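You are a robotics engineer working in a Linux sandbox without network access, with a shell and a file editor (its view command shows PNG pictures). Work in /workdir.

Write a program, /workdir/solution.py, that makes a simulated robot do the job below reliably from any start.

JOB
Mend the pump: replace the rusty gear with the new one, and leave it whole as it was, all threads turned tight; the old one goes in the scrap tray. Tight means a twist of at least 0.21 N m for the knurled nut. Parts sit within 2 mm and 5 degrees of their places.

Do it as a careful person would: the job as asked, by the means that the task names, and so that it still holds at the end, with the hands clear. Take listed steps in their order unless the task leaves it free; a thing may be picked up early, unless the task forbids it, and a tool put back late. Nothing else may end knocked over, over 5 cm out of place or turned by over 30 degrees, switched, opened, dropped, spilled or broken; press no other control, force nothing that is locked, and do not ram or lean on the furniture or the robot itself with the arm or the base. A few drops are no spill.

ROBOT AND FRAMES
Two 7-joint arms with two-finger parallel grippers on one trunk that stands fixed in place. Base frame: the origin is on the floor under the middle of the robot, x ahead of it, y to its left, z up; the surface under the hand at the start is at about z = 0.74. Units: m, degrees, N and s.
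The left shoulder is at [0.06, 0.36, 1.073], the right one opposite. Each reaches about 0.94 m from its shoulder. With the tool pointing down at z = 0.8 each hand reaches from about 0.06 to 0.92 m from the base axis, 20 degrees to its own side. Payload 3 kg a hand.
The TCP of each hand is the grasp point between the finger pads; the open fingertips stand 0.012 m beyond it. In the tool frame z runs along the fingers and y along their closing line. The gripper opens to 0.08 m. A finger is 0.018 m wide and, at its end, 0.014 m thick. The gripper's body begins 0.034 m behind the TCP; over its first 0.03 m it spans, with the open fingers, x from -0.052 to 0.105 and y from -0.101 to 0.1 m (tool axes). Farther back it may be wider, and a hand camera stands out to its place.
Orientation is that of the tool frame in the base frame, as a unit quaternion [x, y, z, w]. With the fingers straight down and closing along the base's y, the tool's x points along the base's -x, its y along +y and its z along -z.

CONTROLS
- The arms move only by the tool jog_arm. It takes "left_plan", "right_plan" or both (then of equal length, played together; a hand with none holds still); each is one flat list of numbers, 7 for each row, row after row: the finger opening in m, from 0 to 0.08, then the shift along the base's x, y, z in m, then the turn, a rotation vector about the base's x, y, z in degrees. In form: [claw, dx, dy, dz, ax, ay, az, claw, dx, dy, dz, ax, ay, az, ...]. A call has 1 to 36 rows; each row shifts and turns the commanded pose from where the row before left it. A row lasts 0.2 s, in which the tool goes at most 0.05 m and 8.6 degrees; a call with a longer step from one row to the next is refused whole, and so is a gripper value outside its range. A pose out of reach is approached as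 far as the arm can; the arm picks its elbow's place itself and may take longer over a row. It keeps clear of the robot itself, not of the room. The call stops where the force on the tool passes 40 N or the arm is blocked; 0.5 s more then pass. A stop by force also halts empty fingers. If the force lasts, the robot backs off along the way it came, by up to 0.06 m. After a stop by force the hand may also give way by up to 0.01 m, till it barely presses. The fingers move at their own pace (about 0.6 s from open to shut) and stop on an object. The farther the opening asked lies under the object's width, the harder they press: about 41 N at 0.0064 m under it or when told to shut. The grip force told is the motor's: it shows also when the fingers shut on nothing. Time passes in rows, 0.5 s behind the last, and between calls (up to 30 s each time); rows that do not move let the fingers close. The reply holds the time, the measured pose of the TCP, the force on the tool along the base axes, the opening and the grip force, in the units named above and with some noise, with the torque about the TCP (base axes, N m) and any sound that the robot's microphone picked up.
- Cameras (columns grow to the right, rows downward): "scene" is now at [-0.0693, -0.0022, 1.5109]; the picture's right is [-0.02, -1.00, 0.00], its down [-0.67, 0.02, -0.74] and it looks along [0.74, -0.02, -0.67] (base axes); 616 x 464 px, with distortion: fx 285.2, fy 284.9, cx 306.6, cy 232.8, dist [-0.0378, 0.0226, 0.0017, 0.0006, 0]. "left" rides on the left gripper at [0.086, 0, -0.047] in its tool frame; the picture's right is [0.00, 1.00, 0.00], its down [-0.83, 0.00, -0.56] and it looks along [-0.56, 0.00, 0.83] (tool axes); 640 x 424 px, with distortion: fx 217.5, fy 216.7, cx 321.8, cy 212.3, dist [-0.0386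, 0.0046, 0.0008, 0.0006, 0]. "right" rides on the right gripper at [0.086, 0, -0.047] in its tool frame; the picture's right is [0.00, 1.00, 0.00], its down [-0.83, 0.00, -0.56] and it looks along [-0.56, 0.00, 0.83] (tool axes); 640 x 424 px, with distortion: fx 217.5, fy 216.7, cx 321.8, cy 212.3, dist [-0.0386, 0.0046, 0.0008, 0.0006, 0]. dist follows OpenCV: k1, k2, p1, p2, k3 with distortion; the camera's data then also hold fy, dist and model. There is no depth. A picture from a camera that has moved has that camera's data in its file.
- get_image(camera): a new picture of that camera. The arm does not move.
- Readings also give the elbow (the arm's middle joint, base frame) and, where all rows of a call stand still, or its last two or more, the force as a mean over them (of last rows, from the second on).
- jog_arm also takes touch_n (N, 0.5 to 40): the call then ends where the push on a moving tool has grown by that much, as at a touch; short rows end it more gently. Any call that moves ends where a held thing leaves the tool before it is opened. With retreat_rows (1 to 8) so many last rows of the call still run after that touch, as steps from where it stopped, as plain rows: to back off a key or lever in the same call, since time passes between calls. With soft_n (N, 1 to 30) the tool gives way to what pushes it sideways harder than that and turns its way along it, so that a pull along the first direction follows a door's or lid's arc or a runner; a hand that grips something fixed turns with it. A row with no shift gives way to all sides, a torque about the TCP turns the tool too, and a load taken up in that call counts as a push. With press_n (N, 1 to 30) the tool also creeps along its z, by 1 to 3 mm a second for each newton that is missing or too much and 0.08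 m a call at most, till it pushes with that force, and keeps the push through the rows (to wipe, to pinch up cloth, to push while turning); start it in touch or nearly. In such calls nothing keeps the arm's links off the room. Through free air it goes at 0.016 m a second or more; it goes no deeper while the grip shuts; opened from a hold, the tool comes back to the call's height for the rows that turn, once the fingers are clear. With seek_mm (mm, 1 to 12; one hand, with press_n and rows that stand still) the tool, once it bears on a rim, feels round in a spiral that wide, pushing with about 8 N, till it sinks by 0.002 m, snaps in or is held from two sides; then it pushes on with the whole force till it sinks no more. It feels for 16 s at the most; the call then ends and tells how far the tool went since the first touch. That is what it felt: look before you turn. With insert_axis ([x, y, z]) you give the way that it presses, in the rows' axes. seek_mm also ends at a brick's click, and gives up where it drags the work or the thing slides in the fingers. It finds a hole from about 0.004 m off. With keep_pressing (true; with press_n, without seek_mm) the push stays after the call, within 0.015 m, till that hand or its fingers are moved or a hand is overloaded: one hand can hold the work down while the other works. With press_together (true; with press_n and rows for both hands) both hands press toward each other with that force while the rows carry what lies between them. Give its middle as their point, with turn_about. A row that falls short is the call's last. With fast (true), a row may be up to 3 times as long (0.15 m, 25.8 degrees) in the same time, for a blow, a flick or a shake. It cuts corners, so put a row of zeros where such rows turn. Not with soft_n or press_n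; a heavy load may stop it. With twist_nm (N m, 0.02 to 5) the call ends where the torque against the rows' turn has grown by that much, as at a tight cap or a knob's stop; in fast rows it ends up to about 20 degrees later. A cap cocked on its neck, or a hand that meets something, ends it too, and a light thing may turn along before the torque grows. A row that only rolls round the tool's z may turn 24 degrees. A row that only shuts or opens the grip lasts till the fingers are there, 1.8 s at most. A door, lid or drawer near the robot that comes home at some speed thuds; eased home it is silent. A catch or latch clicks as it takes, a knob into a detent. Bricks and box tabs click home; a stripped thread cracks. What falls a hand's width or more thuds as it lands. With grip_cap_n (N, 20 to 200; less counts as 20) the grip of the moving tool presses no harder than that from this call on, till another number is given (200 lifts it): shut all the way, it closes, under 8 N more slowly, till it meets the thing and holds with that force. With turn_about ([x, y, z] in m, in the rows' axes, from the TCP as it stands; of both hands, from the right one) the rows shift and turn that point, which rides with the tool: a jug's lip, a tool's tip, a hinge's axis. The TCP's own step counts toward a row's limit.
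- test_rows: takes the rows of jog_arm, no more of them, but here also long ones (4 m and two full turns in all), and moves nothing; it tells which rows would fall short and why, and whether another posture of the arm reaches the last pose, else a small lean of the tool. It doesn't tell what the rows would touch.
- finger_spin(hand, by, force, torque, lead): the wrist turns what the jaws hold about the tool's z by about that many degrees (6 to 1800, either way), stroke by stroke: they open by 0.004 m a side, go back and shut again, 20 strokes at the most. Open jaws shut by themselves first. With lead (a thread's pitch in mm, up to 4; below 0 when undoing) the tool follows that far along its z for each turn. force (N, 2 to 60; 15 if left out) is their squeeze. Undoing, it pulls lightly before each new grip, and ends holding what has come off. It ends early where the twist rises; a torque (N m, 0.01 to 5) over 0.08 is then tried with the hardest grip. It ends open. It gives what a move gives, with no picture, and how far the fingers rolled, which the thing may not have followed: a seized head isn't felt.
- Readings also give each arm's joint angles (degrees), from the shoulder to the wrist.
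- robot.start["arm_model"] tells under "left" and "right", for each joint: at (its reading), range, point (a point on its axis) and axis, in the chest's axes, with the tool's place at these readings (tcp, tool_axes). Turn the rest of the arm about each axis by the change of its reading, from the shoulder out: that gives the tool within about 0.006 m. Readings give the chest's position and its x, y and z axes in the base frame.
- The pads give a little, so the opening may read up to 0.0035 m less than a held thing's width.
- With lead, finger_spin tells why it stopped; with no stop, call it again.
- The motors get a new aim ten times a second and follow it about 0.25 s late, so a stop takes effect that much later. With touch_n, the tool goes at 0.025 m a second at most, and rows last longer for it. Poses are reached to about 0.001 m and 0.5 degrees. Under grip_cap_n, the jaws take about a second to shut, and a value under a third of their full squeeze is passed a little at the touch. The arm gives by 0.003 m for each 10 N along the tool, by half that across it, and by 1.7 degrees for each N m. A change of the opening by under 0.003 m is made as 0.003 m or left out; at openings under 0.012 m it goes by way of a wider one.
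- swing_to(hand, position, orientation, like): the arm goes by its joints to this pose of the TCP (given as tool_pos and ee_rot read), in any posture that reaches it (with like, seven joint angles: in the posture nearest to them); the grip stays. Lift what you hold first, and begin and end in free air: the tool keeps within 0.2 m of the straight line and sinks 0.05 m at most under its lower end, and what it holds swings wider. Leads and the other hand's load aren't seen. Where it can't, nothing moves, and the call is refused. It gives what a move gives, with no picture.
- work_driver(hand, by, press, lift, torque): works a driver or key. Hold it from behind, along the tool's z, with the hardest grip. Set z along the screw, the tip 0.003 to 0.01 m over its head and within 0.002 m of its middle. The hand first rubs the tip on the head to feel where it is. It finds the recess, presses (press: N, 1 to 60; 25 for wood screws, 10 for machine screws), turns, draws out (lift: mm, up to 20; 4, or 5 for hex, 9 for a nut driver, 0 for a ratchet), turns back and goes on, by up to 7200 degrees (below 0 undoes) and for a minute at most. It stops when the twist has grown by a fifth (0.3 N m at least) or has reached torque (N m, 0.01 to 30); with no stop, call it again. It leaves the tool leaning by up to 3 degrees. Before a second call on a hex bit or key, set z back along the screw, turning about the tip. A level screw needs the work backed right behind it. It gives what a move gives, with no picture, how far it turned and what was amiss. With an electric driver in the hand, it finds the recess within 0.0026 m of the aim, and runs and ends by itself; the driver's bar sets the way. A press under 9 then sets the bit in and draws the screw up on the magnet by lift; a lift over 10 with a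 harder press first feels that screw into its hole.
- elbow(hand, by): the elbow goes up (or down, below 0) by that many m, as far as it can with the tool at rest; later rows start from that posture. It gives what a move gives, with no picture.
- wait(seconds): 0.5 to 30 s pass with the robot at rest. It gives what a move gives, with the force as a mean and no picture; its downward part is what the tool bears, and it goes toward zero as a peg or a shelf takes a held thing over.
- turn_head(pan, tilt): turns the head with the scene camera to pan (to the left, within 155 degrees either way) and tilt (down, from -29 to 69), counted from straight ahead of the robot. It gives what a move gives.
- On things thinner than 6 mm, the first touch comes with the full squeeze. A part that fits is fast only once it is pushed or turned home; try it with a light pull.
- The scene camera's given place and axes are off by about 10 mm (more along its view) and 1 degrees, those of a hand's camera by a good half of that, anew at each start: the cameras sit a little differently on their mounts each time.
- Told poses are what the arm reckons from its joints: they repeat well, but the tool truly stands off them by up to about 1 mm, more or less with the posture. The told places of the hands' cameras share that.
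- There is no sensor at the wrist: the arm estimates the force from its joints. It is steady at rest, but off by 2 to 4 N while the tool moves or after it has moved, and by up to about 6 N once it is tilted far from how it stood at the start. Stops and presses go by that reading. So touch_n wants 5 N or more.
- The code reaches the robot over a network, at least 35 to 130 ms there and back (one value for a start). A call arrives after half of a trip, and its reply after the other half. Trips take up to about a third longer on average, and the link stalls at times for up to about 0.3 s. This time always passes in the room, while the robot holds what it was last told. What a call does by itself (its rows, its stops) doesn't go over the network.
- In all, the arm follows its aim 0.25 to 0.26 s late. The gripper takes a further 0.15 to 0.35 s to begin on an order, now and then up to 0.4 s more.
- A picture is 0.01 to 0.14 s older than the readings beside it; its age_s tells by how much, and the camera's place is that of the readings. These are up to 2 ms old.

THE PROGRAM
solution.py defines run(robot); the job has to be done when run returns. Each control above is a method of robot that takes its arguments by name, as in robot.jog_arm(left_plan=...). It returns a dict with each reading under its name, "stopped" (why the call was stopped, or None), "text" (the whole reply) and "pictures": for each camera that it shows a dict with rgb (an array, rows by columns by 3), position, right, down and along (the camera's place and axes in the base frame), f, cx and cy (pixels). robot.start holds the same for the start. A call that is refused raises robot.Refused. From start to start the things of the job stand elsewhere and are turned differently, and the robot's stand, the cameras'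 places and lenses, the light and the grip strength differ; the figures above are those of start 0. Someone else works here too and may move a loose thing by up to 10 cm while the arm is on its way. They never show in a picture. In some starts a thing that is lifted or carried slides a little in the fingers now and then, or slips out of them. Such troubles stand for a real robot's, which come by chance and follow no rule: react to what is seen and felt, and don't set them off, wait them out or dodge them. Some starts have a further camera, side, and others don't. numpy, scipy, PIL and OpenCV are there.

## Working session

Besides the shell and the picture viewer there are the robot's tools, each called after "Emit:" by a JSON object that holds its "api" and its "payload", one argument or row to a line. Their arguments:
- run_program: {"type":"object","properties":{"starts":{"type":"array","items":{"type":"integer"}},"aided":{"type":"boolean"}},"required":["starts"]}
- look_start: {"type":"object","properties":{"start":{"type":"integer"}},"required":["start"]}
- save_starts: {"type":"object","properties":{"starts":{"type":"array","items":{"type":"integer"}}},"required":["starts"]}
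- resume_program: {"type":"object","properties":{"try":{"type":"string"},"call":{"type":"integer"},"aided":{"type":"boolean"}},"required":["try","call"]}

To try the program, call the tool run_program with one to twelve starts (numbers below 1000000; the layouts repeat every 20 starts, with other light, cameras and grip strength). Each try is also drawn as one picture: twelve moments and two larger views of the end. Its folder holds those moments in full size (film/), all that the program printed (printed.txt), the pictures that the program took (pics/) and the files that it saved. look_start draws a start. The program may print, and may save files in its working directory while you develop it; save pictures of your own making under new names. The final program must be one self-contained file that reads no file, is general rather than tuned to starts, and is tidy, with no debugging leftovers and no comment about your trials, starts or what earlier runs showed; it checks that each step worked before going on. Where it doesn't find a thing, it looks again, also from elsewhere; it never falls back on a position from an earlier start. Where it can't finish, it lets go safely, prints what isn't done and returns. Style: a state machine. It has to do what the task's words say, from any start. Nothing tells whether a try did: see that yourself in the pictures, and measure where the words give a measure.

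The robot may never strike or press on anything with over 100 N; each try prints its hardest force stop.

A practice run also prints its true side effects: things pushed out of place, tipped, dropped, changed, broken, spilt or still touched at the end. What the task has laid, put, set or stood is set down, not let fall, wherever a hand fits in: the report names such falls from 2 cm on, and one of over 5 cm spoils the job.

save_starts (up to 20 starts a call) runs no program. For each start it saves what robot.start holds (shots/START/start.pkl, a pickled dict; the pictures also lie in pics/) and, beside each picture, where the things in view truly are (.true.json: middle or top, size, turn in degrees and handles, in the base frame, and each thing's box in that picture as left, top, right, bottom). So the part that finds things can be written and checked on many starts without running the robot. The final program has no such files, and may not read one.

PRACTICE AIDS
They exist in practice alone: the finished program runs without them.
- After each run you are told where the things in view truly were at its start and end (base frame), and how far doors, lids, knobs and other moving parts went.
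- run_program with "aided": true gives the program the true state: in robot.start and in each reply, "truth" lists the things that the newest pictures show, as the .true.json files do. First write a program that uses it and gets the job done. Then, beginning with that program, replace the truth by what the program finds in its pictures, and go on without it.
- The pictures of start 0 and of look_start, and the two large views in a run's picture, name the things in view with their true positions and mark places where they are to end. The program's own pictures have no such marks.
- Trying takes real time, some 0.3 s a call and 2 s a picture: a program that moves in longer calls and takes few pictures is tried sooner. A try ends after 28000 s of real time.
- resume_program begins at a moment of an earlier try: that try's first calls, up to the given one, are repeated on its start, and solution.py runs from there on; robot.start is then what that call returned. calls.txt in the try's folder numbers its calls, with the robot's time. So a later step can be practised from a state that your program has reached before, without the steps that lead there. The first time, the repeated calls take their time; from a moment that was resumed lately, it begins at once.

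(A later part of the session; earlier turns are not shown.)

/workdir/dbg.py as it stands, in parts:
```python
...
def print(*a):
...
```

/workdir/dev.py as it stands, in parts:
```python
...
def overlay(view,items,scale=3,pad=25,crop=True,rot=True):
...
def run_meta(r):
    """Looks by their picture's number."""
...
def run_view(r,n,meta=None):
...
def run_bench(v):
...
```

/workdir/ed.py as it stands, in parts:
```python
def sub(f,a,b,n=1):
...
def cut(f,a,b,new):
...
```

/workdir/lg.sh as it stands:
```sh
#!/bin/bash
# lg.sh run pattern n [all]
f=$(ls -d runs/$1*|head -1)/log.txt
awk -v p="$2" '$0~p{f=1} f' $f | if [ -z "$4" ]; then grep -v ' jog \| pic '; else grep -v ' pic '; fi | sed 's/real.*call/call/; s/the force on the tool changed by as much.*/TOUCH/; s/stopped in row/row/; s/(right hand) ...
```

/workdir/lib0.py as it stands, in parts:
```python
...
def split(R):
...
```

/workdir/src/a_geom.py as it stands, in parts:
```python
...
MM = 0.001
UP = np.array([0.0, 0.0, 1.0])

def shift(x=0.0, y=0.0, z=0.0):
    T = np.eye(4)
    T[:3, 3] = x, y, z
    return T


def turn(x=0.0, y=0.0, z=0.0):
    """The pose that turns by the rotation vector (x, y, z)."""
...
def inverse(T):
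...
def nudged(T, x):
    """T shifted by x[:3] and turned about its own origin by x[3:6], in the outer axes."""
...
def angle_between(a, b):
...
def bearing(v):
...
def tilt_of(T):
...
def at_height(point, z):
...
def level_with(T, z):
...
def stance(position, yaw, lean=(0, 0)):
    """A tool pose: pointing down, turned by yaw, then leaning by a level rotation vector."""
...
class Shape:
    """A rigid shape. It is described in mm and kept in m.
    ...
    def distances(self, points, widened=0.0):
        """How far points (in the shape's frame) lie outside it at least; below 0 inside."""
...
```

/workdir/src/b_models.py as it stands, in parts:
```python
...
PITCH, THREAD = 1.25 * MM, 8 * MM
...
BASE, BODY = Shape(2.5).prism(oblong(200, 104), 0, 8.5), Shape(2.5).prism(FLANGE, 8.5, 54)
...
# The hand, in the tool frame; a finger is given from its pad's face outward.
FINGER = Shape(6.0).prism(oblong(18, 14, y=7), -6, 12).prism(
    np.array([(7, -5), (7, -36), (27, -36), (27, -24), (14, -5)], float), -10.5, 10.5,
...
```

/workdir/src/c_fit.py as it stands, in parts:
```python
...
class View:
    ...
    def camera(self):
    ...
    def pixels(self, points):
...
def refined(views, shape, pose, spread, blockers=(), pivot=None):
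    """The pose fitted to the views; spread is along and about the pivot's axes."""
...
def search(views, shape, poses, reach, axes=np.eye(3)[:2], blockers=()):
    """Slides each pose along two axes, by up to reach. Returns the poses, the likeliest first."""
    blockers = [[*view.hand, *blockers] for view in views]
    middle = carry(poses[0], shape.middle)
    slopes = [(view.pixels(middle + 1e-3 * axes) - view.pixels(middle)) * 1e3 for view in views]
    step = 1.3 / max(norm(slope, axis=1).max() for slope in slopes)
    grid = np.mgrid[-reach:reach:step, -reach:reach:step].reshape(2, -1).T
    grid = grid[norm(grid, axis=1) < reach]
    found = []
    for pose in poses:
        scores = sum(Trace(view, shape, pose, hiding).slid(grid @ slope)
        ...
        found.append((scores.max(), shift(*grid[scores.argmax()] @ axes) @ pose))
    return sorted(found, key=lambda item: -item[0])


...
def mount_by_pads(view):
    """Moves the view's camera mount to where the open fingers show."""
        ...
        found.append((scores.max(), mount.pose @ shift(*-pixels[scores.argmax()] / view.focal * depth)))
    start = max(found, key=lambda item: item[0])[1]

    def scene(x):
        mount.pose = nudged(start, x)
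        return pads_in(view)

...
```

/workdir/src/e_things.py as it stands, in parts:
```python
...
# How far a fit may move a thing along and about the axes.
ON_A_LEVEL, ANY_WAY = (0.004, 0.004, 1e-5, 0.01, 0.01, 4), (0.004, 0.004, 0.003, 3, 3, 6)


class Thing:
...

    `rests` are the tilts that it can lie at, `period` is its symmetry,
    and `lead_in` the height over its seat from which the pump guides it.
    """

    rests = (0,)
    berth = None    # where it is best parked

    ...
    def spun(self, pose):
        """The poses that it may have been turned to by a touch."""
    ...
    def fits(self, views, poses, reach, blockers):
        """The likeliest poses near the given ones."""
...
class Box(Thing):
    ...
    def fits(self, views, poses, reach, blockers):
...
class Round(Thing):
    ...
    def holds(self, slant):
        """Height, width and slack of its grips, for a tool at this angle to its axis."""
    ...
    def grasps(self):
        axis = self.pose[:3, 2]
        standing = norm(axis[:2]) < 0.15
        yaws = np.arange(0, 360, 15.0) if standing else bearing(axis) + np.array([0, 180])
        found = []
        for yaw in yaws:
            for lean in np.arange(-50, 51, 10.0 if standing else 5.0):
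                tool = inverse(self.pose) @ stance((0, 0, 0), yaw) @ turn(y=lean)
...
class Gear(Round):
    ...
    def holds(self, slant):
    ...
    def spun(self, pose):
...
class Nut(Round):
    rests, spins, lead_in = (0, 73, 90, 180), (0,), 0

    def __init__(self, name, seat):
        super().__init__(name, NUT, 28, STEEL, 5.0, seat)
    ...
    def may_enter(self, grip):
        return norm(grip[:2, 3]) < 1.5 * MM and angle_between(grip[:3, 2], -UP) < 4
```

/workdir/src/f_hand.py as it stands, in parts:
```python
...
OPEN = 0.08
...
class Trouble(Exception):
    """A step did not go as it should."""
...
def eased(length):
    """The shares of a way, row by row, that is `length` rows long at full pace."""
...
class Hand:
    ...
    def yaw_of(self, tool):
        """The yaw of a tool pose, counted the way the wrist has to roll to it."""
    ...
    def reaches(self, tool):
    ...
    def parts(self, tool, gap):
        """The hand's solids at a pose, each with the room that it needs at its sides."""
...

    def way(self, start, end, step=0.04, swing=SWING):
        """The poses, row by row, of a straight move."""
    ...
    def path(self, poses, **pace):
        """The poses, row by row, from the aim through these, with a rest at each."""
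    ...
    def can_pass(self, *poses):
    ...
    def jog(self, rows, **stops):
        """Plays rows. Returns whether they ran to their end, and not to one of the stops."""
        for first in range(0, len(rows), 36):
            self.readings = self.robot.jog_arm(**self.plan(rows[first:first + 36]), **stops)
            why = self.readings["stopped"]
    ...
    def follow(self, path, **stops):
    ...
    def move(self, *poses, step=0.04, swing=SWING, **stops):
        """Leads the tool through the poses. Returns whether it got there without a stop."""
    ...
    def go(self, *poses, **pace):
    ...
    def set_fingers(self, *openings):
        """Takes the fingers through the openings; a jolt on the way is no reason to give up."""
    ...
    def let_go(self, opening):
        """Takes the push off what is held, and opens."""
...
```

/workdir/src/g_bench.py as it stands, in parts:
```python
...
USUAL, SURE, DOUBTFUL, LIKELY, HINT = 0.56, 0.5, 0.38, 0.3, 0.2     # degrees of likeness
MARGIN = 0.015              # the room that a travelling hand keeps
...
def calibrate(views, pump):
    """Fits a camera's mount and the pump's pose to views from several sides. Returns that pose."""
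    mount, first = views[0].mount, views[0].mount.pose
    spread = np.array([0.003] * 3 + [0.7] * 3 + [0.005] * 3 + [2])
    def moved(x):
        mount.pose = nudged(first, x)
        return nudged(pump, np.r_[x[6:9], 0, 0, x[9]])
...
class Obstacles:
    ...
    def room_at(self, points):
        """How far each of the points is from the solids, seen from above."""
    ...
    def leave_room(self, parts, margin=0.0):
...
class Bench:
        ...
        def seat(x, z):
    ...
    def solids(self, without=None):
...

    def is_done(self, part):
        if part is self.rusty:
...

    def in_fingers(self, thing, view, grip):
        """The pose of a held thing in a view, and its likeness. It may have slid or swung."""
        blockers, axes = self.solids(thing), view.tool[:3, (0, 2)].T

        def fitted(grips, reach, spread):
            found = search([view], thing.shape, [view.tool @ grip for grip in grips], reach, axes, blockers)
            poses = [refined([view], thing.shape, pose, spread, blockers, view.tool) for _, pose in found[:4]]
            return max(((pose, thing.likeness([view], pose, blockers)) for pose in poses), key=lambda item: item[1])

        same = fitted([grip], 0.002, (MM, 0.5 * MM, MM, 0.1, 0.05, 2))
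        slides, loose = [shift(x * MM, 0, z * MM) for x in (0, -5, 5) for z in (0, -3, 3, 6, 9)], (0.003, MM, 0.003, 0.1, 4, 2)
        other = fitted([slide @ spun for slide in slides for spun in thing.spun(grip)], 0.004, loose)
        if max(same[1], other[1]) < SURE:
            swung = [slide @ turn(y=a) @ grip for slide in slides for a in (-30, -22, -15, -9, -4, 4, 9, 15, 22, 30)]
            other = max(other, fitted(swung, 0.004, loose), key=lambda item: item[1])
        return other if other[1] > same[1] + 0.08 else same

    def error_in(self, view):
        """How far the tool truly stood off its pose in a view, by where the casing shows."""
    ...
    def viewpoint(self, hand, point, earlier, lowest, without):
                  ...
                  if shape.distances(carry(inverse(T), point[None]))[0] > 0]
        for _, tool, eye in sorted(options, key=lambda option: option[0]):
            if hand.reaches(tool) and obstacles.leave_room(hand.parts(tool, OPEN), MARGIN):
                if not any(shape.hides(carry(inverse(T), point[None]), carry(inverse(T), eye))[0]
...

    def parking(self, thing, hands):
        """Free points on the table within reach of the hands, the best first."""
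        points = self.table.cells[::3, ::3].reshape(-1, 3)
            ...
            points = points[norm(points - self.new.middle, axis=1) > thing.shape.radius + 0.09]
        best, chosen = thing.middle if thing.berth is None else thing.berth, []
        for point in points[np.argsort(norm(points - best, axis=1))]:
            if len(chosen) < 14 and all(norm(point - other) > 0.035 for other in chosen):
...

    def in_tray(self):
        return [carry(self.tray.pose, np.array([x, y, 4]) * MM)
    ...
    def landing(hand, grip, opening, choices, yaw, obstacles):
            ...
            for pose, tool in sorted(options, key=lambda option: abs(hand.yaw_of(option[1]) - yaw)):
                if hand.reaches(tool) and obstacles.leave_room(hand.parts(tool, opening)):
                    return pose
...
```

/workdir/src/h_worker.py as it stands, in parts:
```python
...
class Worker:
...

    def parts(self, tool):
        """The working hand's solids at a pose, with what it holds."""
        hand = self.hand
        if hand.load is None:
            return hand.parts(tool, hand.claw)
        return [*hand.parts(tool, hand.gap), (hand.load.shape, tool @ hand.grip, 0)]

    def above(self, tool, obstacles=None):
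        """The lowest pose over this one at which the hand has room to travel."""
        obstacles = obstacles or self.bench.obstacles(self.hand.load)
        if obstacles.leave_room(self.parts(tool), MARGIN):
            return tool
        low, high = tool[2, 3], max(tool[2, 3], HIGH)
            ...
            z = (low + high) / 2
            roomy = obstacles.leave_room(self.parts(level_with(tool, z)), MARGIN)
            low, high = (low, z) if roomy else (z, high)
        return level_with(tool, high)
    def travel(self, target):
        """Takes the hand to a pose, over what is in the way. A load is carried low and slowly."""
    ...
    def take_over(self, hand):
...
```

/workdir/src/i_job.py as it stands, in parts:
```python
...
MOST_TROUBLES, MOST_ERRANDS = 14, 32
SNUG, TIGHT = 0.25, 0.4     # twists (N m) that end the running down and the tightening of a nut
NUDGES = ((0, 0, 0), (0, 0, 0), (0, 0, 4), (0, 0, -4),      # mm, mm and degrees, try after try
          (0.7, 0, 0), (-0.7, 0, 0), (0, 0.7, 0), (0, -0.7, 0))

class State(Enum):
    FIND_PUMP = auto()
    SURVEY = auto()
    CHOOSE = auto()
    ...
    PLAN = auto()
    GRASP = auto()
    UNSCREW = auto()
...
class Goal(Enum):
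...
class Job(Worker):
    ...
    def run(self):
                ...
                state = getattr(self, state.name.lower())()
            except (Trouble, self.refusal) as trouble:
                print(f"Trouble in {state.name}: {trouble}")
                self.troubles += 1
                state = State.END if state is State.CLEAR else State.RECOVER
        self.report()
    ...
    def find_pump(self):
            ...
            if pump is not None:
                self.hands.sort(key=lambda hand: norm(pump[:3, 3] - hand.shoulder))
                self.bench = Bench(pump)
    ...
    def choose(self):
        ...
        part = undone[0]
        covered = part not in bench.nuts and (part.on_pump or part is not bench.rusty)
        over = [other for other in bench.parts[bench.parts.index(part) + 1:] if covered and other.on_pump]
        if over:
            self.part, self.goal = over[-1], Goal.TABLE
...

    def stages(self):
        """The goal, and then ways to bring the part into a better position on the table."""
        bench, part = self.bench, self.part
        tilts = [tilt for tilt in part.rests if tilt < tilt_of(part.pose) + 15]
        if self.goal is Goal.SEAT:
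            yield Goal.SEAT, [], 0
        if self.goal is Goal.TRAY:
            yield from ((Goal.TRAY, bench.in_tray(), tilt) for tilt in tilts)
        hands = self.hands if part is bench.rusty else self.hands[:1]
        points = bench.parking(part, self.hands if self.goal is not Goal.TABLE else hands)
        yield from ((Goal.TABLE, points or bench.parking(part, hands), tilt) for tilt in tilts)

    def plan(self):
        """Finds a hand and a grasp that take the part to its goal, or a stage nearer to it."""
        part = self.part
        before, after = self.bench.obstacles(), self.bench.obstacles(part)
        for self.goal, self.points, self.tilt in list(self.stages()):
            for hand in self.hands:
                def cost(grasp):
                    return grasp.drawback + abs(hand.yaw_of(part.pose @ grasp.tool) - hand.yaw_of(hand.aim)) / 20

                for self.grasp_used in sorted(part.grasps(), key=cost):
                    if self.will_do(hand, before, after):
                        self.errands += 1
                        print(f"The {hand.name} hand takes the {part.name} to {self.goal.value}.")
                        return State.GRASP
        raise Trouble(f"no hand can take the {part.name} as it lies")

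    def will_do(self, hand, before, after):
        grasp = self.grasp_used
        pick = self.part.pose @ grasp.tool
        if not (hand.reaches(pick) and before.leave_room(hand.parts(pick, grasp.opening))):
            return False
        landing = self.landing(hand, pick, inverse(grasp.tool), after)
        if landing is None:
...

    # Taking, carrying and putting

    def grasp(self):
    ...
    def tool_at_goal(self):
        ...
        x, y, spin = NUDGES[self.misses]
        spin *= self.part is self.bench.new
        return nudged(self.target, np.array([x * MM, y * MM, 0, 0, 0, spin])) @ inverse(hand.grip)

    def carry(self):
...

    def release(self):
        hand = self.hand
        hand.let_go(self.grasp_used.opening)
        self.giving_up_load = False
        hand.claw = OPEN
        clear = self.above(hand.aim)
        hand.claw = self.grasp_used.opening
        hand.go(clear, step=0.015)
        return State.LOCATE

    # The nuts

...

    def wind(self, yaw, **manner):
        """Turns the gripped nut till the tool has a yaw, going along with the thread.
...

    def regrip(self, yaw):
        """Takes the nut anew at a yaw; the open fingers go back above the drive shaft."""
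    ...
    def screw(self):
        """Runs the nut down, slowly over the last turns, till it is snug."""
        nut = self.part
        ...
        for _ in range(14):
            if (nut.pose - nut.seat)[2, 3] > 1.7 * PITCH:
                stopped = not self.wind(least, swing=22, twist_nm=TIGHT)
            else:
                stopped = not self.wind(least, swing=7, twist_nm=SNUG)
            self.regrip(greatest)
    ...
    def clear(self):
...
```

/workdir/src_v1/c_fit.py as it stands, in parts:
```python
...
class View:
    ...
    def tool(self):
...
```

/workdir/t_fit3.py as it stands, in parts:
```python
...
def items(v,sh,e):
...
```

```bash
cd /workdir && ./lg.sh 020_start6 'CARRY new gear SEAT' 40 | grep 'load\|teeth\|stops' | cut -c1-215; ./lg.sh 020_start6 'CARRY far nut SEAT' 14 a | cut -c1-215; grep -h -A8 'GRASP wear plate SEAT' runs/020_start17/log.txt | grep 'confirm' | cut -c1-200
```

```text
 800.2 load new gear grip change [ 0.6 0. -0.3] [ 0. -0. 0.3] (729.5,-121.1,837.7) tilt 0.2 yaw 48.1 0.51@1 0.50@1 0.49@0 | truth-est [ 0.4 0.8 -0.1] tilt 0 yaw 48.0 target-miss [-0.7 -1.7 78.8]
 800.2 teeth -90.41628604978786
 811.1 load new gear grip change [ 0.6 0.1 -0.5] [-0. -0. -0.] (729.9,-120.4,778.9) tilt 0.2 yaw 76.3 0.40@2 0.39@1 0.37@0 | truth-est [ 1.1 1.1 -0.3] tilt 0 yaw 76.0 target-miss [-0.2 -1. 20.1]
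 811.1 >> The new gear stops 20.1 mm above its place.
 827.3 load new gear grip change [ 0.2 -0. -0.1] [-0. -0. 0.1] (729.4,-120.0,779.2) tilt 0.2 yaw 76.2 0.39@0 0.38@0 0.38@0 | truth-est [ 0.6 1.6 -0.6] tilt 0 yaw 76.0 target-miss [-0.7 -0.6 20.3]
 827.3 >> The new gear stops 20.3 mm above its place.
 840.5 load new gear grip change [-0.4 -0. 0.3] [ 0. -0. 0.2] (730.4,-119.6,779.5) tilt 0.2 yaw 80.2 0.44@3 0.44@2 0.42@1 | truth-est [0.6 1.4 0.1] tilt 0 yaw 80.0 target-miss [ 0.2 -0.3 20.7]
 840.5 >> The new gear stops 20.7 mm above its place.
 857.2 load new gear grip change [ 0.4 0.1 -0.3] [ 0. -0. -0.1] (729.6,-119.6,779.7) tilt 0.2 yaw 72.5 0.46@4 0.42@1 0.40@3 | truth-est [ 1.3 1.4 -0.1] tilt 0 yaw 72.0 target-miss [-0.6 -0.2 20.8]
 857.2 >> The new gear stops 20.8 mm above its place.
 872.1 load new gear grip change [-1.2 0. 0.4] [-0. -0.7 0.6] (732.6,-118.0,779.4) tilt 1.0 yaw 75.3 0.44@1 0.44@1 0.40@4 | truth-est [0.8 1. 0.2] tilt 1 yaw 76.0 target-miss [ 2.5 1.4 20.6]
 872.1 >> The new gear stops 20.6 mm above its place.
 890.1 load new gear grip change [ 0.6 0. -0.5] [-0. -0. -0.1] (729.2,-120.3,760.0) tilt 0.1 yaw 76.5 0.63@1 0.62@2 0.62@0 | truth-est [ 0.8 1.1 -0.4] tilt 0 yaw 76.0 target-miss [-0.9 -0.9 1.1]
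1045.5 == CARRY far nut SEAT call 459
1053.2 jog r 33 (729.7,-159.0,866.9) yaw 207.8 lean [-0.2 0.1] gap 26.6 F [-1.6 -1.8 -2.5] err [-0.3 -1. 0.5] elb 1.24 
1053.2 anchor [-0.1 0.1 0.1]
1053.2 load far nut grip change [-19.7 0. 0.7] [ -0.1 -31. -0.5] (712.3,-168.0,840.3) tilt 31.1 yaw 79.4 0.36@31 0.36@31 0.35@31 | truth-est [ 18.6 8.2 -11.8] tilt 5 yaw -122.0 target-miss [-17.8 -10.2 16.4]
1053.2 == LOWER far nut SEAT call 461
1053.2 >> Trouble in LOWER: the far nut cannot be put in its seat as it is held
1053.2 == RECOVER far nut SEAT call 461
1053.2 == LIFT far nut TABLE call 461
1054.9 jog r 2 (729.3,-159.2,868.3) yaw 208.2 lean [-0.3 0.2] gap 26.6 F [-1.1 -1.3 -3.5] err [-0.3 -0.4 -0.2] elb 1.24 
1054.9 == CARRY far nut TABLE call 462
1059.5 jog r 19 (621.4,-331.6,788.0) yaw 180.5 lean [ 0.6 -31.1] gap 26.6 F [-1.8 0.4 -2. ] err [ 0.2 0.4 -0.6] elb 1.26 
1059.5 load far nut grip change [0. 0.3 0.2] [-0. -0. -0.6] (618.5,-331.7,754.8) tilt 0.2 yaw 48.3 0.39@32 0.35@1 0.35@0 | truth-est [23.5 -1.3 0.4] tilt 33 yaw -145.0 target-miss [ 0.3 0.2 15. ]
1059.5 == LOWER far nut TABLE call 464
1061.7 jog r 5 (621.4,-331.6,787.9) yaw 180.5 lean [ 0.6 -31.1] gap 26.6 F [-1.7 0.5 -1.9] err [ 0.3 0.3 -0.8] elb 1.26 
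 634.0   confirm wear plate False (480.1,-58.5,739.7) tilt 0.0 yaw 59.9 0.03@0  | truth-est [21.9 57.5  0.2] tilt 0 yaw -120.0
 651.7   confirm wear plate True (503.3,-0.4,739.7) tilt 0.0 yaw 59.4 0.66@0  | truth-est [-1.3 -0.6  0.2] tilt 0 yaw -120.0
```

```bash
cd /workdir && cat > t_load.py <<'E'
from dev import *
np.set_printoptions(precision=1,suppress=True,linewidth=190)
KEY={'cover':'pump cover'}
def loads(pats):
  for pat in pats:
    for d in sorted(glob.glob(f'runs/{pat}*')):
        r=os.path.basename(d); M=run_meta(r); prev=None
        for n,m in M.items():
            first=not prev; prev=m['load']
            if not m['load'] or not m['truth']: continue
            v=run_view(r,n,M); b=run_bench(v); th=[t for t in b.things if t.name==m['load']][0]; th.pose=v.tool@m['grip']
            e=b.error_in(v); v.tool=shift(*e)@v.tool
            c=[t for t in m['truth'] if t['name']==KEY.get(th.name,'knurled nut' if 'nut' in th.name else th.name) and 'centre' in t]
            if not c: continue
            t=min(c,key=lambda t:norm(np.array(t['centre'])-th.middle))
            true_pump=np.round(b.pump[:3,3],2)
            yield r,n,first,e.any(),v,b,th,m['grip'],np.array(t['centre'])+b.pump[:3,3]-true_pump,t
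if __name__=='__main__':
  rows={}
  for r,n,first,anch,v,b,th,grip,c,t in loads(sys.argv[1:]):
    if not(first and anch): continue
    def err(p): return v.tool[:3,:3].T@(c-carry(p,th.shape.middle))*1e3
    bl=b.solids(th); p0=v.tool@grip; p1,l=b.in_fingers(th,v,grip)
    mid=carry(p0,th.shape.middle); ray=mid-v.camera[:3,3]; ray/=norm(ray); y=v.tool[:3,1]-ray*(ray@v.tool[:3,1]); y/=norm(y)
    P=shift(*v.tool[:3,3]); P[:3,:3]=np.c_[np.cross(y,ray),y,ray]
    ps=search([v],th.shape,[p0],0.002,P[:3,:2].T,bl)[0][1]
    p2=refined([v],th.shape,ps,(MM,0.5*MM,1e-5,0.05,0.05,0.05),bl,P)
    if norm(err(p0))>3.5: print('slid',r,n,th.name,err(p0),err(p1),round(l,2),t['tilt']); continue
    rows.setdefault(th.name.split()[-1],[]).append(np.r_[err(p0),err(p1),err(p2)])
  np.set_printoptions(precision=2)
  for k,x in rows.items(): x=np.array(x); print(k,len(x),'mean',x.mean(0),'\n     sd',x.std(0))
  print(np.round(np.array(rows['gear']),1))
E
python3 t_load.py 019 020; python3 - <<'E'
from dev import *
M=run_meta('020_start6'); print([(n,m['load']) for n,m in M.items() if m['load']=='far nut'])
E
```

```text
slid 019_start2 404 far nut [ 0.4 -0.7 13.8] [-0.3 -0.6  0.1] 0.62 0
slid 020_start6 514 far nut [ 9.   1.3 14.8] [20.5  1.4 11.9] 0.36 5
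cover 22 mean [-0.16 -0.19 -0.86  0.   -0.19 -1.06 -0.11 -0.2  -0.8 ] 
     sd [0.61 0.39 0.57 0.52 0.32 0.44 0.6  0.41 0.56]
plate 16 mean [ 0.33 -0.   -0.12  0.38 -0.04 -0.28  0.31 -0.09 -0.16] 
     sd [0.53 0.38 0.68 0.58 0.34 0.45 0.59 0.35 0.46]
gear 13 mean [-0.03  0.02  0.21 -0.35 -0.01  0.31 -0.1  -0.02  0.13] 
     sd [0.74 0.43 0.46 0.7  0.42 0.5  0.78 0.4  0.46]
nut 18 mean [ 0.09 -0.04 -0.55  0.16 -0.07 -0.5   0.14 -0.06 -0.48] 
     sd [0.5  0.26 0.44 0.41 0.29 0.41 0.46 0.28 0.35]
[[ 1.2  0.4 -0.3  1.1  0.6  0.1  1.3  0.6 -0.1]
 [ 0.  -0.3  0.6 -0.6 -0.2  1.2  0.2 -0.2  0.8]
 [ 0.3 -0.3  0.4  0.2 -0.3  0.3  0.2 -0.4  0.2]
 [-1.3 -0.3  0.7 -1.5 -0.4  0.4 -1.6 -0.3  0.4]
 [ 0.6 -0.3 -0.7 -0.1 -0.3 -0.4  0.5 -0.2 -0.8]
 [-0.4  0.6  0.5 -0.7  0.5  0.6 -0.5  0.4  0.5]
 [ 0.5 -0.   0.3 -0.3 -0.   0.7  0.4 -0.   0.2]
 [-0.9 -0.1 -0.3 -1.2  0.   0.  -0.8  0.  -0.2]
 [-1.2  0.1  0.9 -0.5 -0.1  0.3 -1.2 -0.1  0.8]
 [ 0.6 -0.3 -0.2  0.7 -0.3 -0.8  0.4 -0.3 -0.5]
 [-0.4  0.5 -0.  -1.   0.5  0.2 -0.5  0.4 -0.1]
 [ 0.7  0.9  0.5  0.1  0.6  0.9  0.7  0.6  0.4]
 [-0.2 -0.6  0.3 -0.7 -0.7  0.5 -0.3 -0.7  0.1]]
[(188, 'far nut'), (192, 'far nut'), (514, 'far nut'), (517, 'far nut'), (520, 'far nut'), (538, 'far nut'), (541, 'far nut'), (561, 'far nut'), (565, 'far nut')]
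```

```bash
cd /workdir && ./lg.sh 020_start6 'CARRY new gear SEAT' 24 a | cut -c1-170; cat > t_l2.py <<'E'
from t_load import *
want=list(map(int,sys.argv[2:])); ims=[]
for r,n,first,anch,v,b,th,grip,c,t in loads([sys.argv[1]]):
    if not want: print(n,th.name,end='; '); continue
    if n not in want: continue
    p,l=b.in_fingers(th,v,grip); S=b.solids(th)+[(th.shape,p)]; print(n,anch,l,(c-carry(p,th.shape.middle))*1e3)
    im=overlay(v,[(s,T,[*v.hand,*[o for o in S if o[1] is not T]]) for s,T in S],scale=4,crop=False,rot=False)
    q=v.pixels(carry(p,th.shape.middle)[None])[0]*4; x0=int(np.clip(q[0]-480,0,2560-960)); y0=int(np.clip(q[1]-400,0,1696-800))
    ims.append(cv2.rotate(im[y0:y0+800,x0:x0+960],cv2.ROTATE_180))
if ims: cv2.imwrite('/tmp/v.png',np.hstack(ims))
E
python3 t_l2.py 020_start6
```

```text
 796.6 == CARRY new gear SEAT call 336
 800.2 jog r 14 (730.2,-120.2,886.6) yaw 32.0 lean [-0.1 0.1] gap 13.4 F [-2.4 -1.3 -2.7] err [-0.1 -0.8 -0.1] elb 1.24 
 800.2 anchor [-0. -0.5 -0.1]
 800.2 load new gear grip change [ 0.6 0. -0.3] [ 0. -0. 0.3] (729.5,-121.1,837.7) tilt 0.2 yaw 48.1 0.51@1 0.50@1 0.49@0 | truth-est [ 0.4 0.8 -0.1] tilt 0 yaw 48.0 targ
 800.2 teeth -90.41628604978786
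 800.2 == LOWER new gear SEAT call 338
 803.9 jog r 10 (730.6,-119.1,886.1) yaw 60.2 lean [-0.1 -0.1] gap 13.4 F [-0.2 -1.4 -1.5] err [ 0. -0.4 -0.4] elb 1.23 
 811.1 jog r 44 {'touch_n': 6} (730.5,-119.1,827.0) yaw 60.2 lean [-0.1 -0.1] gap 13.4 F [ 0.4 -1.2 -2. ] err [0. 0. 0.] elb 1.2 STOP row 34 TOUCH
 811.1 anchor [ 0.2 -0. 0.2]
 811.1 load new gear grip change [ 0.6 0.1 -0.5] [-0. -0. -0.] (729.9,-120.4,778.9) tilt 0.2 yaw 76.3 0.40@2 0.39@1 0.37@0 | truth-est [ 1.1 1.1 -0.3] tilt 0 yaw 76.0 tar
 811.1 >> The new gear stops 20.1 mm above its place.
 815.6 jog r 11 (730.3,-118.8,885.1) yaw 60.2 lean [-0.1 -0.1] gap 13.4 F [-0.1 -2.2 -4. ] err [-0.3 0.3 -0.3] elb 1.23 
 815.6 == LOWER new gear SEAT call 342
 817.2 jog r 5 (730.8,-117.8,886.1) yaw 60.2 lean [-0.1 -0.1] gap 13.4 F [ 0.2 -2.3 -3.1] err [-0. 0.4 -0.1] elb 1.23 
 818.0 jog r 1 (730.8,-117.8,886.0) yaw 60.2 lean [-0.1 -0.1] gap 13.4 F [ 0.1 -2.4 -3.1] err [-0. 0.4 -0.2] elb 1.23 
 818.7 jog r 1 (730.8,-117.8,886.0) yaw 60.2 lean [-0.1 -0.1] gap 13.4 F [ 0.2 -2.4 -3.1] err [-0. 0.4 -0.2] elb 1.23 
 819.5 jog r 1 (731.5,-118.8,886.5) yaw 60.2 lean [-0.1 -0.1] gap 13.4 F [-0.5 -1.6 -2.6] err [ 0.7 -0.6 0.3] elb 1.23 
 820.2 jog r 1 (730.8,-118.8,886.2) yaw 60.2 lean [-0.1 -0.1] gap 13.4 F [ 0. -0.9 -2.5] err [-0. -0.6 0. ] elb 1.23 
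 827.3 jog r 44 {'touch_n': 6} (730.2,-118.4,827.4) yaw 60.2 lean [-0.1 -0.1] gap 13.4 F [-0.6 -1.5 -1. ] err [0. 0. 0.] elb 1.21 STOP row 33 TOUCH
 827.3 anchor [-0. -0.1 -0.1]
 827.3 load new gear grip change [ 0.2 -0. -0.1] [-0. -0. 0.1] (729.4,-120.0,779.2) tilt 0.2 yaw 76.2 0.39@0 0.38@0 0.38@0 | truth-est [ 0.6 1.6 -0.6] tilt 0 yaw 76.0 tar
 827.3 >> The new gear stops 20.3 mm above its place.
 831.7 jog r 11 (730.0,-118.5,885.6) yaw 60.2 lean [-0.1 -0.1] gap 13.4 F [-0.4 -0.4 -4.5] err [-0.2 0. 0. ] elb 1.23 
 831.7 == LOWER new gear SEAT call 350
112 shaft-side nut; 116 shaft-side nut; 188 far nut; 192 far nut; 215 cover; 219 cover; 241 wear plate; 245 wear plate; 283 rusty gear; 286 rusty gear; 320 rusty gear; 324 rusty gear; 386 new gear; 389 new gear; 398 new gear; 402 new gear; 410 new gear; 417 new gear; 425 new gear; 448 wear plate; 455 wear plate; 461 wear plate; 485 cover; 492 cover; 514 far nut; 517 far nut; 520 far nut; 538 far nut; 541 far nut; 561 far nut; 565 far nut; 640 shaft-side nut; 647 shaft-side nut; 
```

```bash
cd /workdir && python3 t_l2.py 020_start6 398 514
```

```text
398 True 0.3755478788078505 [ 0.8  1.8 -0.7]
514 True 0.35923492219043385 [ 18.8   8.3 -11.9]
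```

View /tmp/v.png

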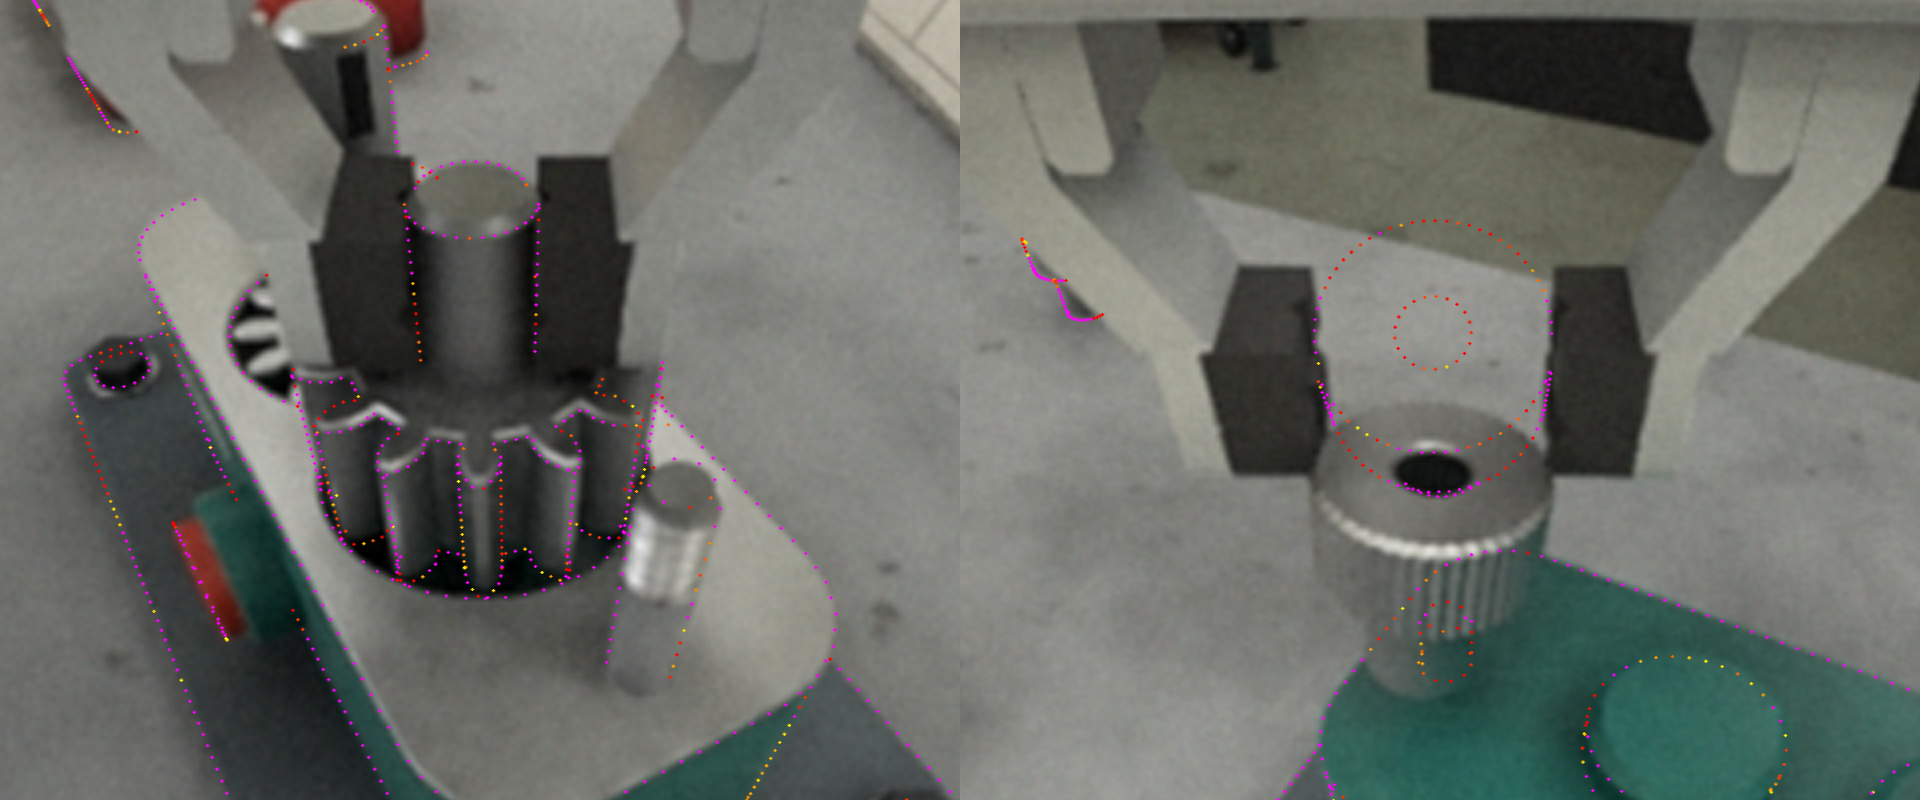

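```bash
cd /workdir && python3 - <<'E'
from ed import *
cut('g_bench.py','    def in_fingers(','    def error_in','''    def in_fingers(self, thing, view, grip):
        """The pose of a held thing in a view, and its likeness. It may have slid or swung."""
        blockers, axes = self.solids(thing), view.tool[:3, (0, 2)].T

        def fitted(grips, reach, spread):
            found = search([view], thing.shape, [view.tool @ grip for grip in grips], reach, axes, blockers)
            poses = [refined([view], thing.shape, pose, spread, blockers, view.tool) for _, pose in found[:4]]
            return max(((thing.likeness([view], pose, blockers), pose) for pose in poses), key=first)

        as_taken = fitted([grip], 0.002, SNUGLY)[0]
        slides = [shift(x * MM, 0, z * MM) for x in range(-10, 11, 5) for z in range(-3, 19, 3)]
        likeness, pose = fitted([slide @ spun for slide in slides for spun in thing.spun(grip)], 0.004, LOOSELY)
        if max(as_taken, likeness) < SURE:
            swung = [slide @ turn(y=a) @ grip for slide in slides for a in (-30, -22, -15, -8, 8, 15, 22, 30)]
            likeness, pose = max((likeness, pose), fitted(swung, 0.004, LOOSELY), key=first)
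        return (pose, likeness) if likeness > as_taken + 0.08 else (view.tool @ grip, as_taken)

''')
sub('e_things.py','''ON_A_LEVEL, ANY_WAY = (0.004, 0.004, 1e-5, 0.01, 0.01, 4), (0.004, 0.004, 0.003, 3, 3, 6)''','''ON_A_LEVEL, ANY_WAY = (0.004, 0.004, 1e-5, 0.01, 0.01, 4), (0.004, 0.004, 0.003, 3, 3, 6)
SNUGLY, LOOSELY = (MM, 0.5 * MM, MM, 0.1, 0.05, 2), (0.003, MM, 0.003, 0.1, 4, 2)     # in the fingers''')
sub('a_geom.py','''def shift(x=0.0''','''def first(items):
    return items[0]


def shift(x=0.0''')
sub('c_fit.py','sorted(found, key=lambda item: -item[0])','sorted(found, key=first, reverse=True)')
sub('c_fit.py','max(found, key=lambda item: item[0])','max(found, key=first)')
sub('g_bench.py','sorted(options, key=lambda option: option[0])','sorted(options, key=first)')
sub('g_bench.py','mount, first = views[0].mount, views[0].mount.pose','mount, start = views[0].mount, views[0].mount.pose')
sub('g_bench.py','mount.pose = nudged(first, x)','mount.pose = nudged(start, x)')
sub('f_hand.py','''        for first in range(0, len(rows), 36):
            self.readings = self.robot.jog_arm(**self.plan(rows[first:first + 36]), **stops)''','''        for k in range(0, len(rows), 36):
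            self.readings = self.robot.jog_arm(**self.plan(rows[k:k + 36]), **stops)''')
# nudges
cut('i_job.py','NUDGES = ','\n\nclass State','''# How a part is moved aside, try after try: along the tool's x and y (mm), and a gear's turn.
NUDGES = ((0, 0, 0), (0, 0, 0), (0.8, 0, 0), (-0.8, 0, 0), (0, 0, 5), (0, 0, -5),
          (0, 0.7, 0), (0, -0.7, 0), (1.6, 0, 0), (-1.6, 0, 0))
''')
sub('i_job.py','''        spin *= self.part is self.bench.new
        return nudged(self.target, np.array([x * MM, y * MM, 0, 0, 0, spin])) @ inverse(hand.grip)''','''        tool = self.target @ turn(z=spin * (self.part is self.bench.new)) @ inverse(hand.grip)
        return level_with(tool @ shift(x * MM, y * MM), tool[2, 3])''')
# nuts
cut('i_job.py','    def wind(self','    def regrip','''    def wind(self, yaw, swing, **stops):
        """Turns the gripped nut round its stud till the tool has a yaw, going along with the thread.

        Returns whether it got there without a stop.
        """
        hand, nut = self.hand, self.part
        start, stud = hand.yaw_of(hand.aim), shift(*nut.seat[:3, 3])

        def screwed(pose, by):
            rise = max(by / 360 * PITCH, min((nut.seat - nut.pose)[2, 3], 0))
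            return stud @ shift(z=rise) @ turn(z=by) @ inverse(stud) @ pose

        shares = [*eased(abs(yaw - start) / swing), 1]
        free = hand.follow([screwed(hand.aim, share * (yaw - start)) for share in shares], **stops)
        nut.pose = screwed(nut.pose, hand.yaw_of(hand.aim) - start)
        return free

''')
sub('i_job.py','''            if (nut.pose - nut.seat)[2, 3] > 1.7 * PITCH:
                stopped = not self.wind(least, swing=22, twist_nm=TIGHT)
            else:
                stopped = not self.wind(least, swing=7, twist_nm=SNUG)''','''            if self.hand.load is None and (nut.pose - nut.seat)[2, 3] > 1.7 * PITCH:
                stopped = not self.wind(least, swing=22, twist_nm=TIGHT)
            else:
                stopped = not self.wind(least, swing=7, twist_nm=SNUG)''')
sub('i_job.py','"""Runs the nut down, slowly over the last turns, till it is snug."""','"""Runs the nut down, slowly over the first and the last turns, till it is snug."""')
sub('e_things.py','''        return norm(grip[:2, 3]) < 1.5 * MM and angle_between(grip[:3, 2], -UP) < 4''','''        return norm(grip[:2, 3]) < 0.012 and angle_between(grip[:3, 2], -UP) < 6''')
sub('e_things.py','''    rests, spins, lead_in = (0, 73, 90, 180), (0,), 0
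''','''    rests, spins, lead_in = (0, 73, 90, 180), (0,), 0
    steps = (112,)
''')
sub('e_things.py','''    rests = (0,)
''','''    rests, steps = (0,), ()
''')
sub('e_things.py','''    `rests` are the tilts that it can lie at, `period` is its symmetry,
    and `lead_in` the height over its seat from which the pump guides it.''','''    `rests` are the tilts that it can lie at, `steps` those from which it settles to a lower rest.
    `period` is its symmetry, and `lead_in` the height over its seat from which the pump guides it.''')
sub('e_things.py','''        standing = norm(axis[:2]) < 0.15
        yaws = np.arange(0, 360, 15.0) if standing else bearing(axis) + np.array([0, 180])''','''        yaws = np.arange(0, 360, 15.0) if norm(axis[:2]) < 0.15 else bearing(axis) + np.array([0, 180])''')
sub('e_things.py','np.arange(-50, 51, 10.0 if standing else 5.0)','np.arange(-55, 56, 5.0) if axis[2] < 0.99 else np.arange(-50, 51, 10.0)')
cut('i_job.py','    def stages(self):','    def will_do','''    def stages(self):
        """The goal, and then ways to bring the part into a better position on the table."""
        bench, part = self.bench, self.part
        tilt_now = tilt_of(part.pose)
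        tilts = sorted(tilt for tilt in part.rests + part.steps if tilt < tilt_now + 15)
        if self.goal is Goal.SEAT:
            yield Goal.SEAT, [], 0
        if self.goal is Goal.TRAY:
            yield from ((Goal.TRAY, bench.in_tray(), tilt) for tilt in tilts)
        points = [] if self.goal is Goal.TABLE else bench.parking(part, self.hands)
        points = points or bench.parking(part, self.hands[:1])
        elsewhere = [point for point in points if norm((point - part.middle)[:2]) > 0.05]
        yield from ((Goal.TABLE, points if tilt < tilt_now - 10 else elsewhere, tilt) for tilt in tilts)

    def plan(self):
        """Finds a hand and a grasp that take the part to its goal, or a stage nearer to it."""
        part = self.part
        before, after, grasps = self.bench.obstacles(), self.bench.obstacles(part), {}
        for hand in self.hands:
            def cost(grasp):
                return grasp.drawback + abs(hand.yaw_of(part.pose @ grasp.tool) - hand.yaw_of(hand.aim)) / 20

            grasps[hand] = [grasp for grasp in sorted(part.grasps(), key=cost)
                            if hand.fits(part.pose @ grasp.tool, grasp.opening, before)]
        self.errands += 1
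        for self.goal, self.points, self.tilt in list(self.stages()):
            for hand in self.hands:
                for self.grasp_used in grasps[hand]:
                    if self.will_do(hand, after):
                        print(f"The {hand.name} hand takes the {part.name} to {self.goal.value}.")
                        return State.GRASP
        return State.DRAG

''')
cut('i_job.py','    def will_do','    # Taking','''    def will_do(self, hand, obstacles):
        pick = self.part.pose @ self.grasp_used.tool
        landing = self.landing(hand, pick, inverse(self.grasp_used.tool), obstacles)
        if landing is None:
            return False
        self.take_over(hand)
        return hand.can_pass(pick, landing @ self.grasp_used.tool)

    def drag(self):
        """Draws a part that cannot be taken as it lies toward free table, under the fingertips."""
        hand, tool, way = self.bench.drag_for(self.part, self.hands)
        print(f"The {hand.name} hand draws the {self.part.name} clear.")
        self.take_over(hand)
        self.travel(self.above(tool))
        self.seen.clear()
        hand.set_fingers(0.0)
        if hand.move(shift(z=-6 * MM) @ tool, step=0.003, touch_n=6):
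            raise Trouble(f"the fingertips do not meet the {self.part.name}")
        pressing = shift(z=-4 * MM) @ hand.aim
        hand.move(pressing, shift(*way) @ pressing, step=0.005)
        self.part.pose = shift(*way) @ self.part.pose
        return State.RELEASE

''')
sub('i_job.py','''    GRASP = auto()''','''    DRAG = auto()
    GRASP = auto()''')
sub('f_hand.py','''    def way(self, start''','''    def fits(self, tool, gap, obstacles, margin=0.0):
        """Whether the hand can be at a pose with an opening."""
        return self.reaches(tool) and obstacles.leave_room(self.parts(tool, gap), margin)

    def way(self, start''')
sub('g_bench.py','if hand.reaches(tool) and obstacles.leave_room(hand.parts(tool, OPEN), MARGIN):','if hand.fits(tool, OPEN, obstacles, MARGIN):')
sub('g_bench.py','if hand.reaches(tool) and obstacles.leave_room(hand.parts(tool, opening)):','if hand.fits(tool, opening, obstacles):')
sub('g_bench.py','''    def in_tray(self):''','''    def drag_for(self, thing, hands):
        """A hand, its tool pose on top of a thing, and the shift by which it can draw that clear."""
        obstacles, skin = self.obstacles(thing), carry(thing.pose, thing.shape.skin)
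        top = skin[norm((skin - thing.middle)[:, :2], axis=1) < 0.015, 2].max()
        tip = at_height(thing.middle, top + FINGERTIP)
        least_room = min(obstacles.room_at(skin).min() - MM, 5 * MM)
        ways = [(point - thing.middle) * (1, 1, 0) for point in self.parking(thing, hands[:1], thing.middle)]
        for way in [way * np.clip(norm(way), 0.04, 0.08) / norm(way) for way in ways]:
            steps = np.outer(np.linspace(0, 1, 6), way)
            if all(obstacles.room_at(skin + step).min() >= least_room for step in steps):
                for hand in hands:
                    for yaw in hand.yaws(tip, 15):
                        if all(hand.fits(stance(tip + step, yaw), 0.0, obstacles) for step in steps):
                            return hand, stance(tip, yaw), way
        raise Trouble(f"no hand can take or draw the {thing.name} as it lies")

    def in_tray(self):''')
sub('g_bench.py','''    def parking(self, thing, hands):
        """Free points on the table within reach of the hands, the best first."""''','''    def parking(self, thing, hands, near=None):
        """Free points on the table within reach of the hands, near a point or the thing's berth."""''')
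sub('g_bench.py','''        best, chosen = thing.middle if thing.berth is None else thing.berth, []
''','''        best, chosen = next(point for point in (near, thing.berth, thing.middle) if point is not None), []
''')
sub('b_models.py','''FINGER = Shape(6.0)''','''FINGERTIP = 12 * MM
FINGER = Shape(6.0)''')
sub('g_bench.py','''    def is_done(self, part):''','''    def is_in_the_way(self, part):
        """Whether a part is on the pump, or leans against it."""
        skin = carry(inverse(self.pump) @ part.pose, part.shape.skin)
        return bool((BODY.distances(skin[skin[:, 2] > 0.045] * (1, 1, 0) + 0.03 * UP) < 0.025).any())

    def is_done(self, part):''')
cut('i_job.py','        covered = ','        if over:','''        covered = part not in bench.nuts and (part is not bench.rusty or bench.is_in_the_way(part))
        later = bench.parts[bench.parts.index(part) + 1:] if covered else []
        over = [other for other in later if bench.is_in_the_way(other)]
''')
cut('i_job.py','    def release(self):','    # The nuts','''    def release(self):
        hand = self.hand
        hand.let_go(self.grasp_used.opening if hand.gap > 5 * MM or hand.load else hand.claw)
        self.giving_up_load = False
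        hand.go(self.above(hand.aim, gap=OPEN), step=0.015)
        hand.claw = OPEN
        return State.LOCATE

''')
sub('h_worker.py','''    def parts(self, tool):
        """The working hand's solids at a pose, with what it holds."""
        hand = self.hand
        if hand.load is None:
            return hand.parts(tool, hand.claw)
        return [*hand.parts(tool, hand.gap), (hand.load.shape, tool @ hand.grip, 0)]

    def above(self, tool, obstacles=None):
        """The lowest pose over this one at which the hand has room to travel."""
        obstacles = obstacles or self.bench.obstacles(self.hand.load)
        if obstacles.leave_room(self.parts(tool), MARGIN):
            return tool''','''    def above(self, tool, obstacles=None, gap=None):
        """The lowest pose over this one at which the hand, with its load, has room to travel."""
        hand = self.hand
        obstacles, gap = obstacles or self.bench.obstacles(hand.load), gap or max(hand.claw, hand.gap * bool(hand.load))

        def has_room(pose):
            load = [] if hand.load is None else [(hand.load.shape, pose @ hand.grip, 0)]
            return obstacles.leave_room(hand.parts(pose, gap) + load, MARGIN)

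        if has_room(tool):
            return tool''')
sub('h_worker.py','''            roomy = obstacles.leave_room(self.parts(level_with(tool, z)), MARGIN)
            low, high = (low, z) if roomy else (z, high)''','''            low, high = (low, z) if has_room(level_with(tool, z)) else (z, high)''')
sub('i_job.py','''self.hands.sort(key=lambda hand: norm(pump[:3, 3] - hand.shoulder))''','''self.hands.sort(key=lambda hand: norm(pump[:3, 3] - hand.shoulder) + 0.04 * (hand.name == "left"))''')
sub('i_job.py','''            except (Trouble, self.refusal) as trouble:
                print(f"Trouble in {state.name}: {trouble}")
                self.troubles += 1
                state = State.END if state is State.CLEAR else State.RECOVER''','''            except (Trouble, ValueError, self.refusal) as trouble:
                print(f"Trouble in {state.name}: {trouble}")
                self.troubles += 1
                if state is State.CLEAR:
                    state = State.END
                else:
                    state = State.CLEAR if self.troubles > MOST_TROUBLES + 2 else State.RECOVER''')
E
grep -n "self.parts(\|MOST_ERRANDS" src/*.py; sed -n '/def recover/,$p' src/i_job.py
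```

```text
src/f_hand.py:106:        return self.reaches(tool) and obstacles.leave_room(self.parts(tool, gap), margin)
src/i_job.py:5:MOST_TROUBLES, MOST_ERRANDS = 14, 32
src/i_job.py:114:        if not undone or self.errands >= MOST_ERRANDS:
    def recover(self):
        hand, bench = self.hand, self.bench
        self.seen.clear()
        hand.aim = hand.pose
        if hand.load is not None:
            self.part.pose = hand.pose @ hand.grip
            if hand.gap < self.grasp_used.width - 6 * MM:
                hand.load, below = None, bench.levels_at(self.part.middle, self.part)[0]
                self.part.pose = level_with(self.part.pose, min(below[2], self.part.pose[2, 3]))
            elif self.giving_up_load or self.troubles >= MOST_TROUBLES:
                return State.PUT_DOWN
            else:
                self.giving_up_load, points = True, bench.parking(self.part, {hand, self.hands[0]})
                self.goal, self.points, self.tilt = Goal.TABLE, points[1:], 0
                return State.LIFT
        if self.troubles >= MOST_TROUBLES:
            return State.CLEAR
        if not self.surveyed:
            return State.FIND_PUMP
        return State.RELEASE if hand.claw < OPEN else State.CHOOSE

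    def put_down(self):
        """Sets the load on a free spot by touch alone, or where it is if the hand cannot leave."""
        hand = self.hand
        try:
            for point in self.bench.parking(self.part, [hand])[:1]:
                self.travel(self.above(shift(*at_height(point - self.part.middle, 0)) @ hand.aim))
        except Trouble as trouble:
            print(f"Trouble in PUT_DOWN: {trouble}")
        hand.move(placed(hand.aim, at_height(hand.aim[:3, 3], self.bench.table.z)), step=0.003, touch_n=6)
        self.part.pose = hand.pose @ hand.grip
        return State.RELEASE

    def clear(self):
        if self.hand.claw == 0:
            self.hand.set_fingers(self.grasp_used.opening)
        self.take_over(None)
        return State.END


def run(robot):
    Job(robot).run()
```

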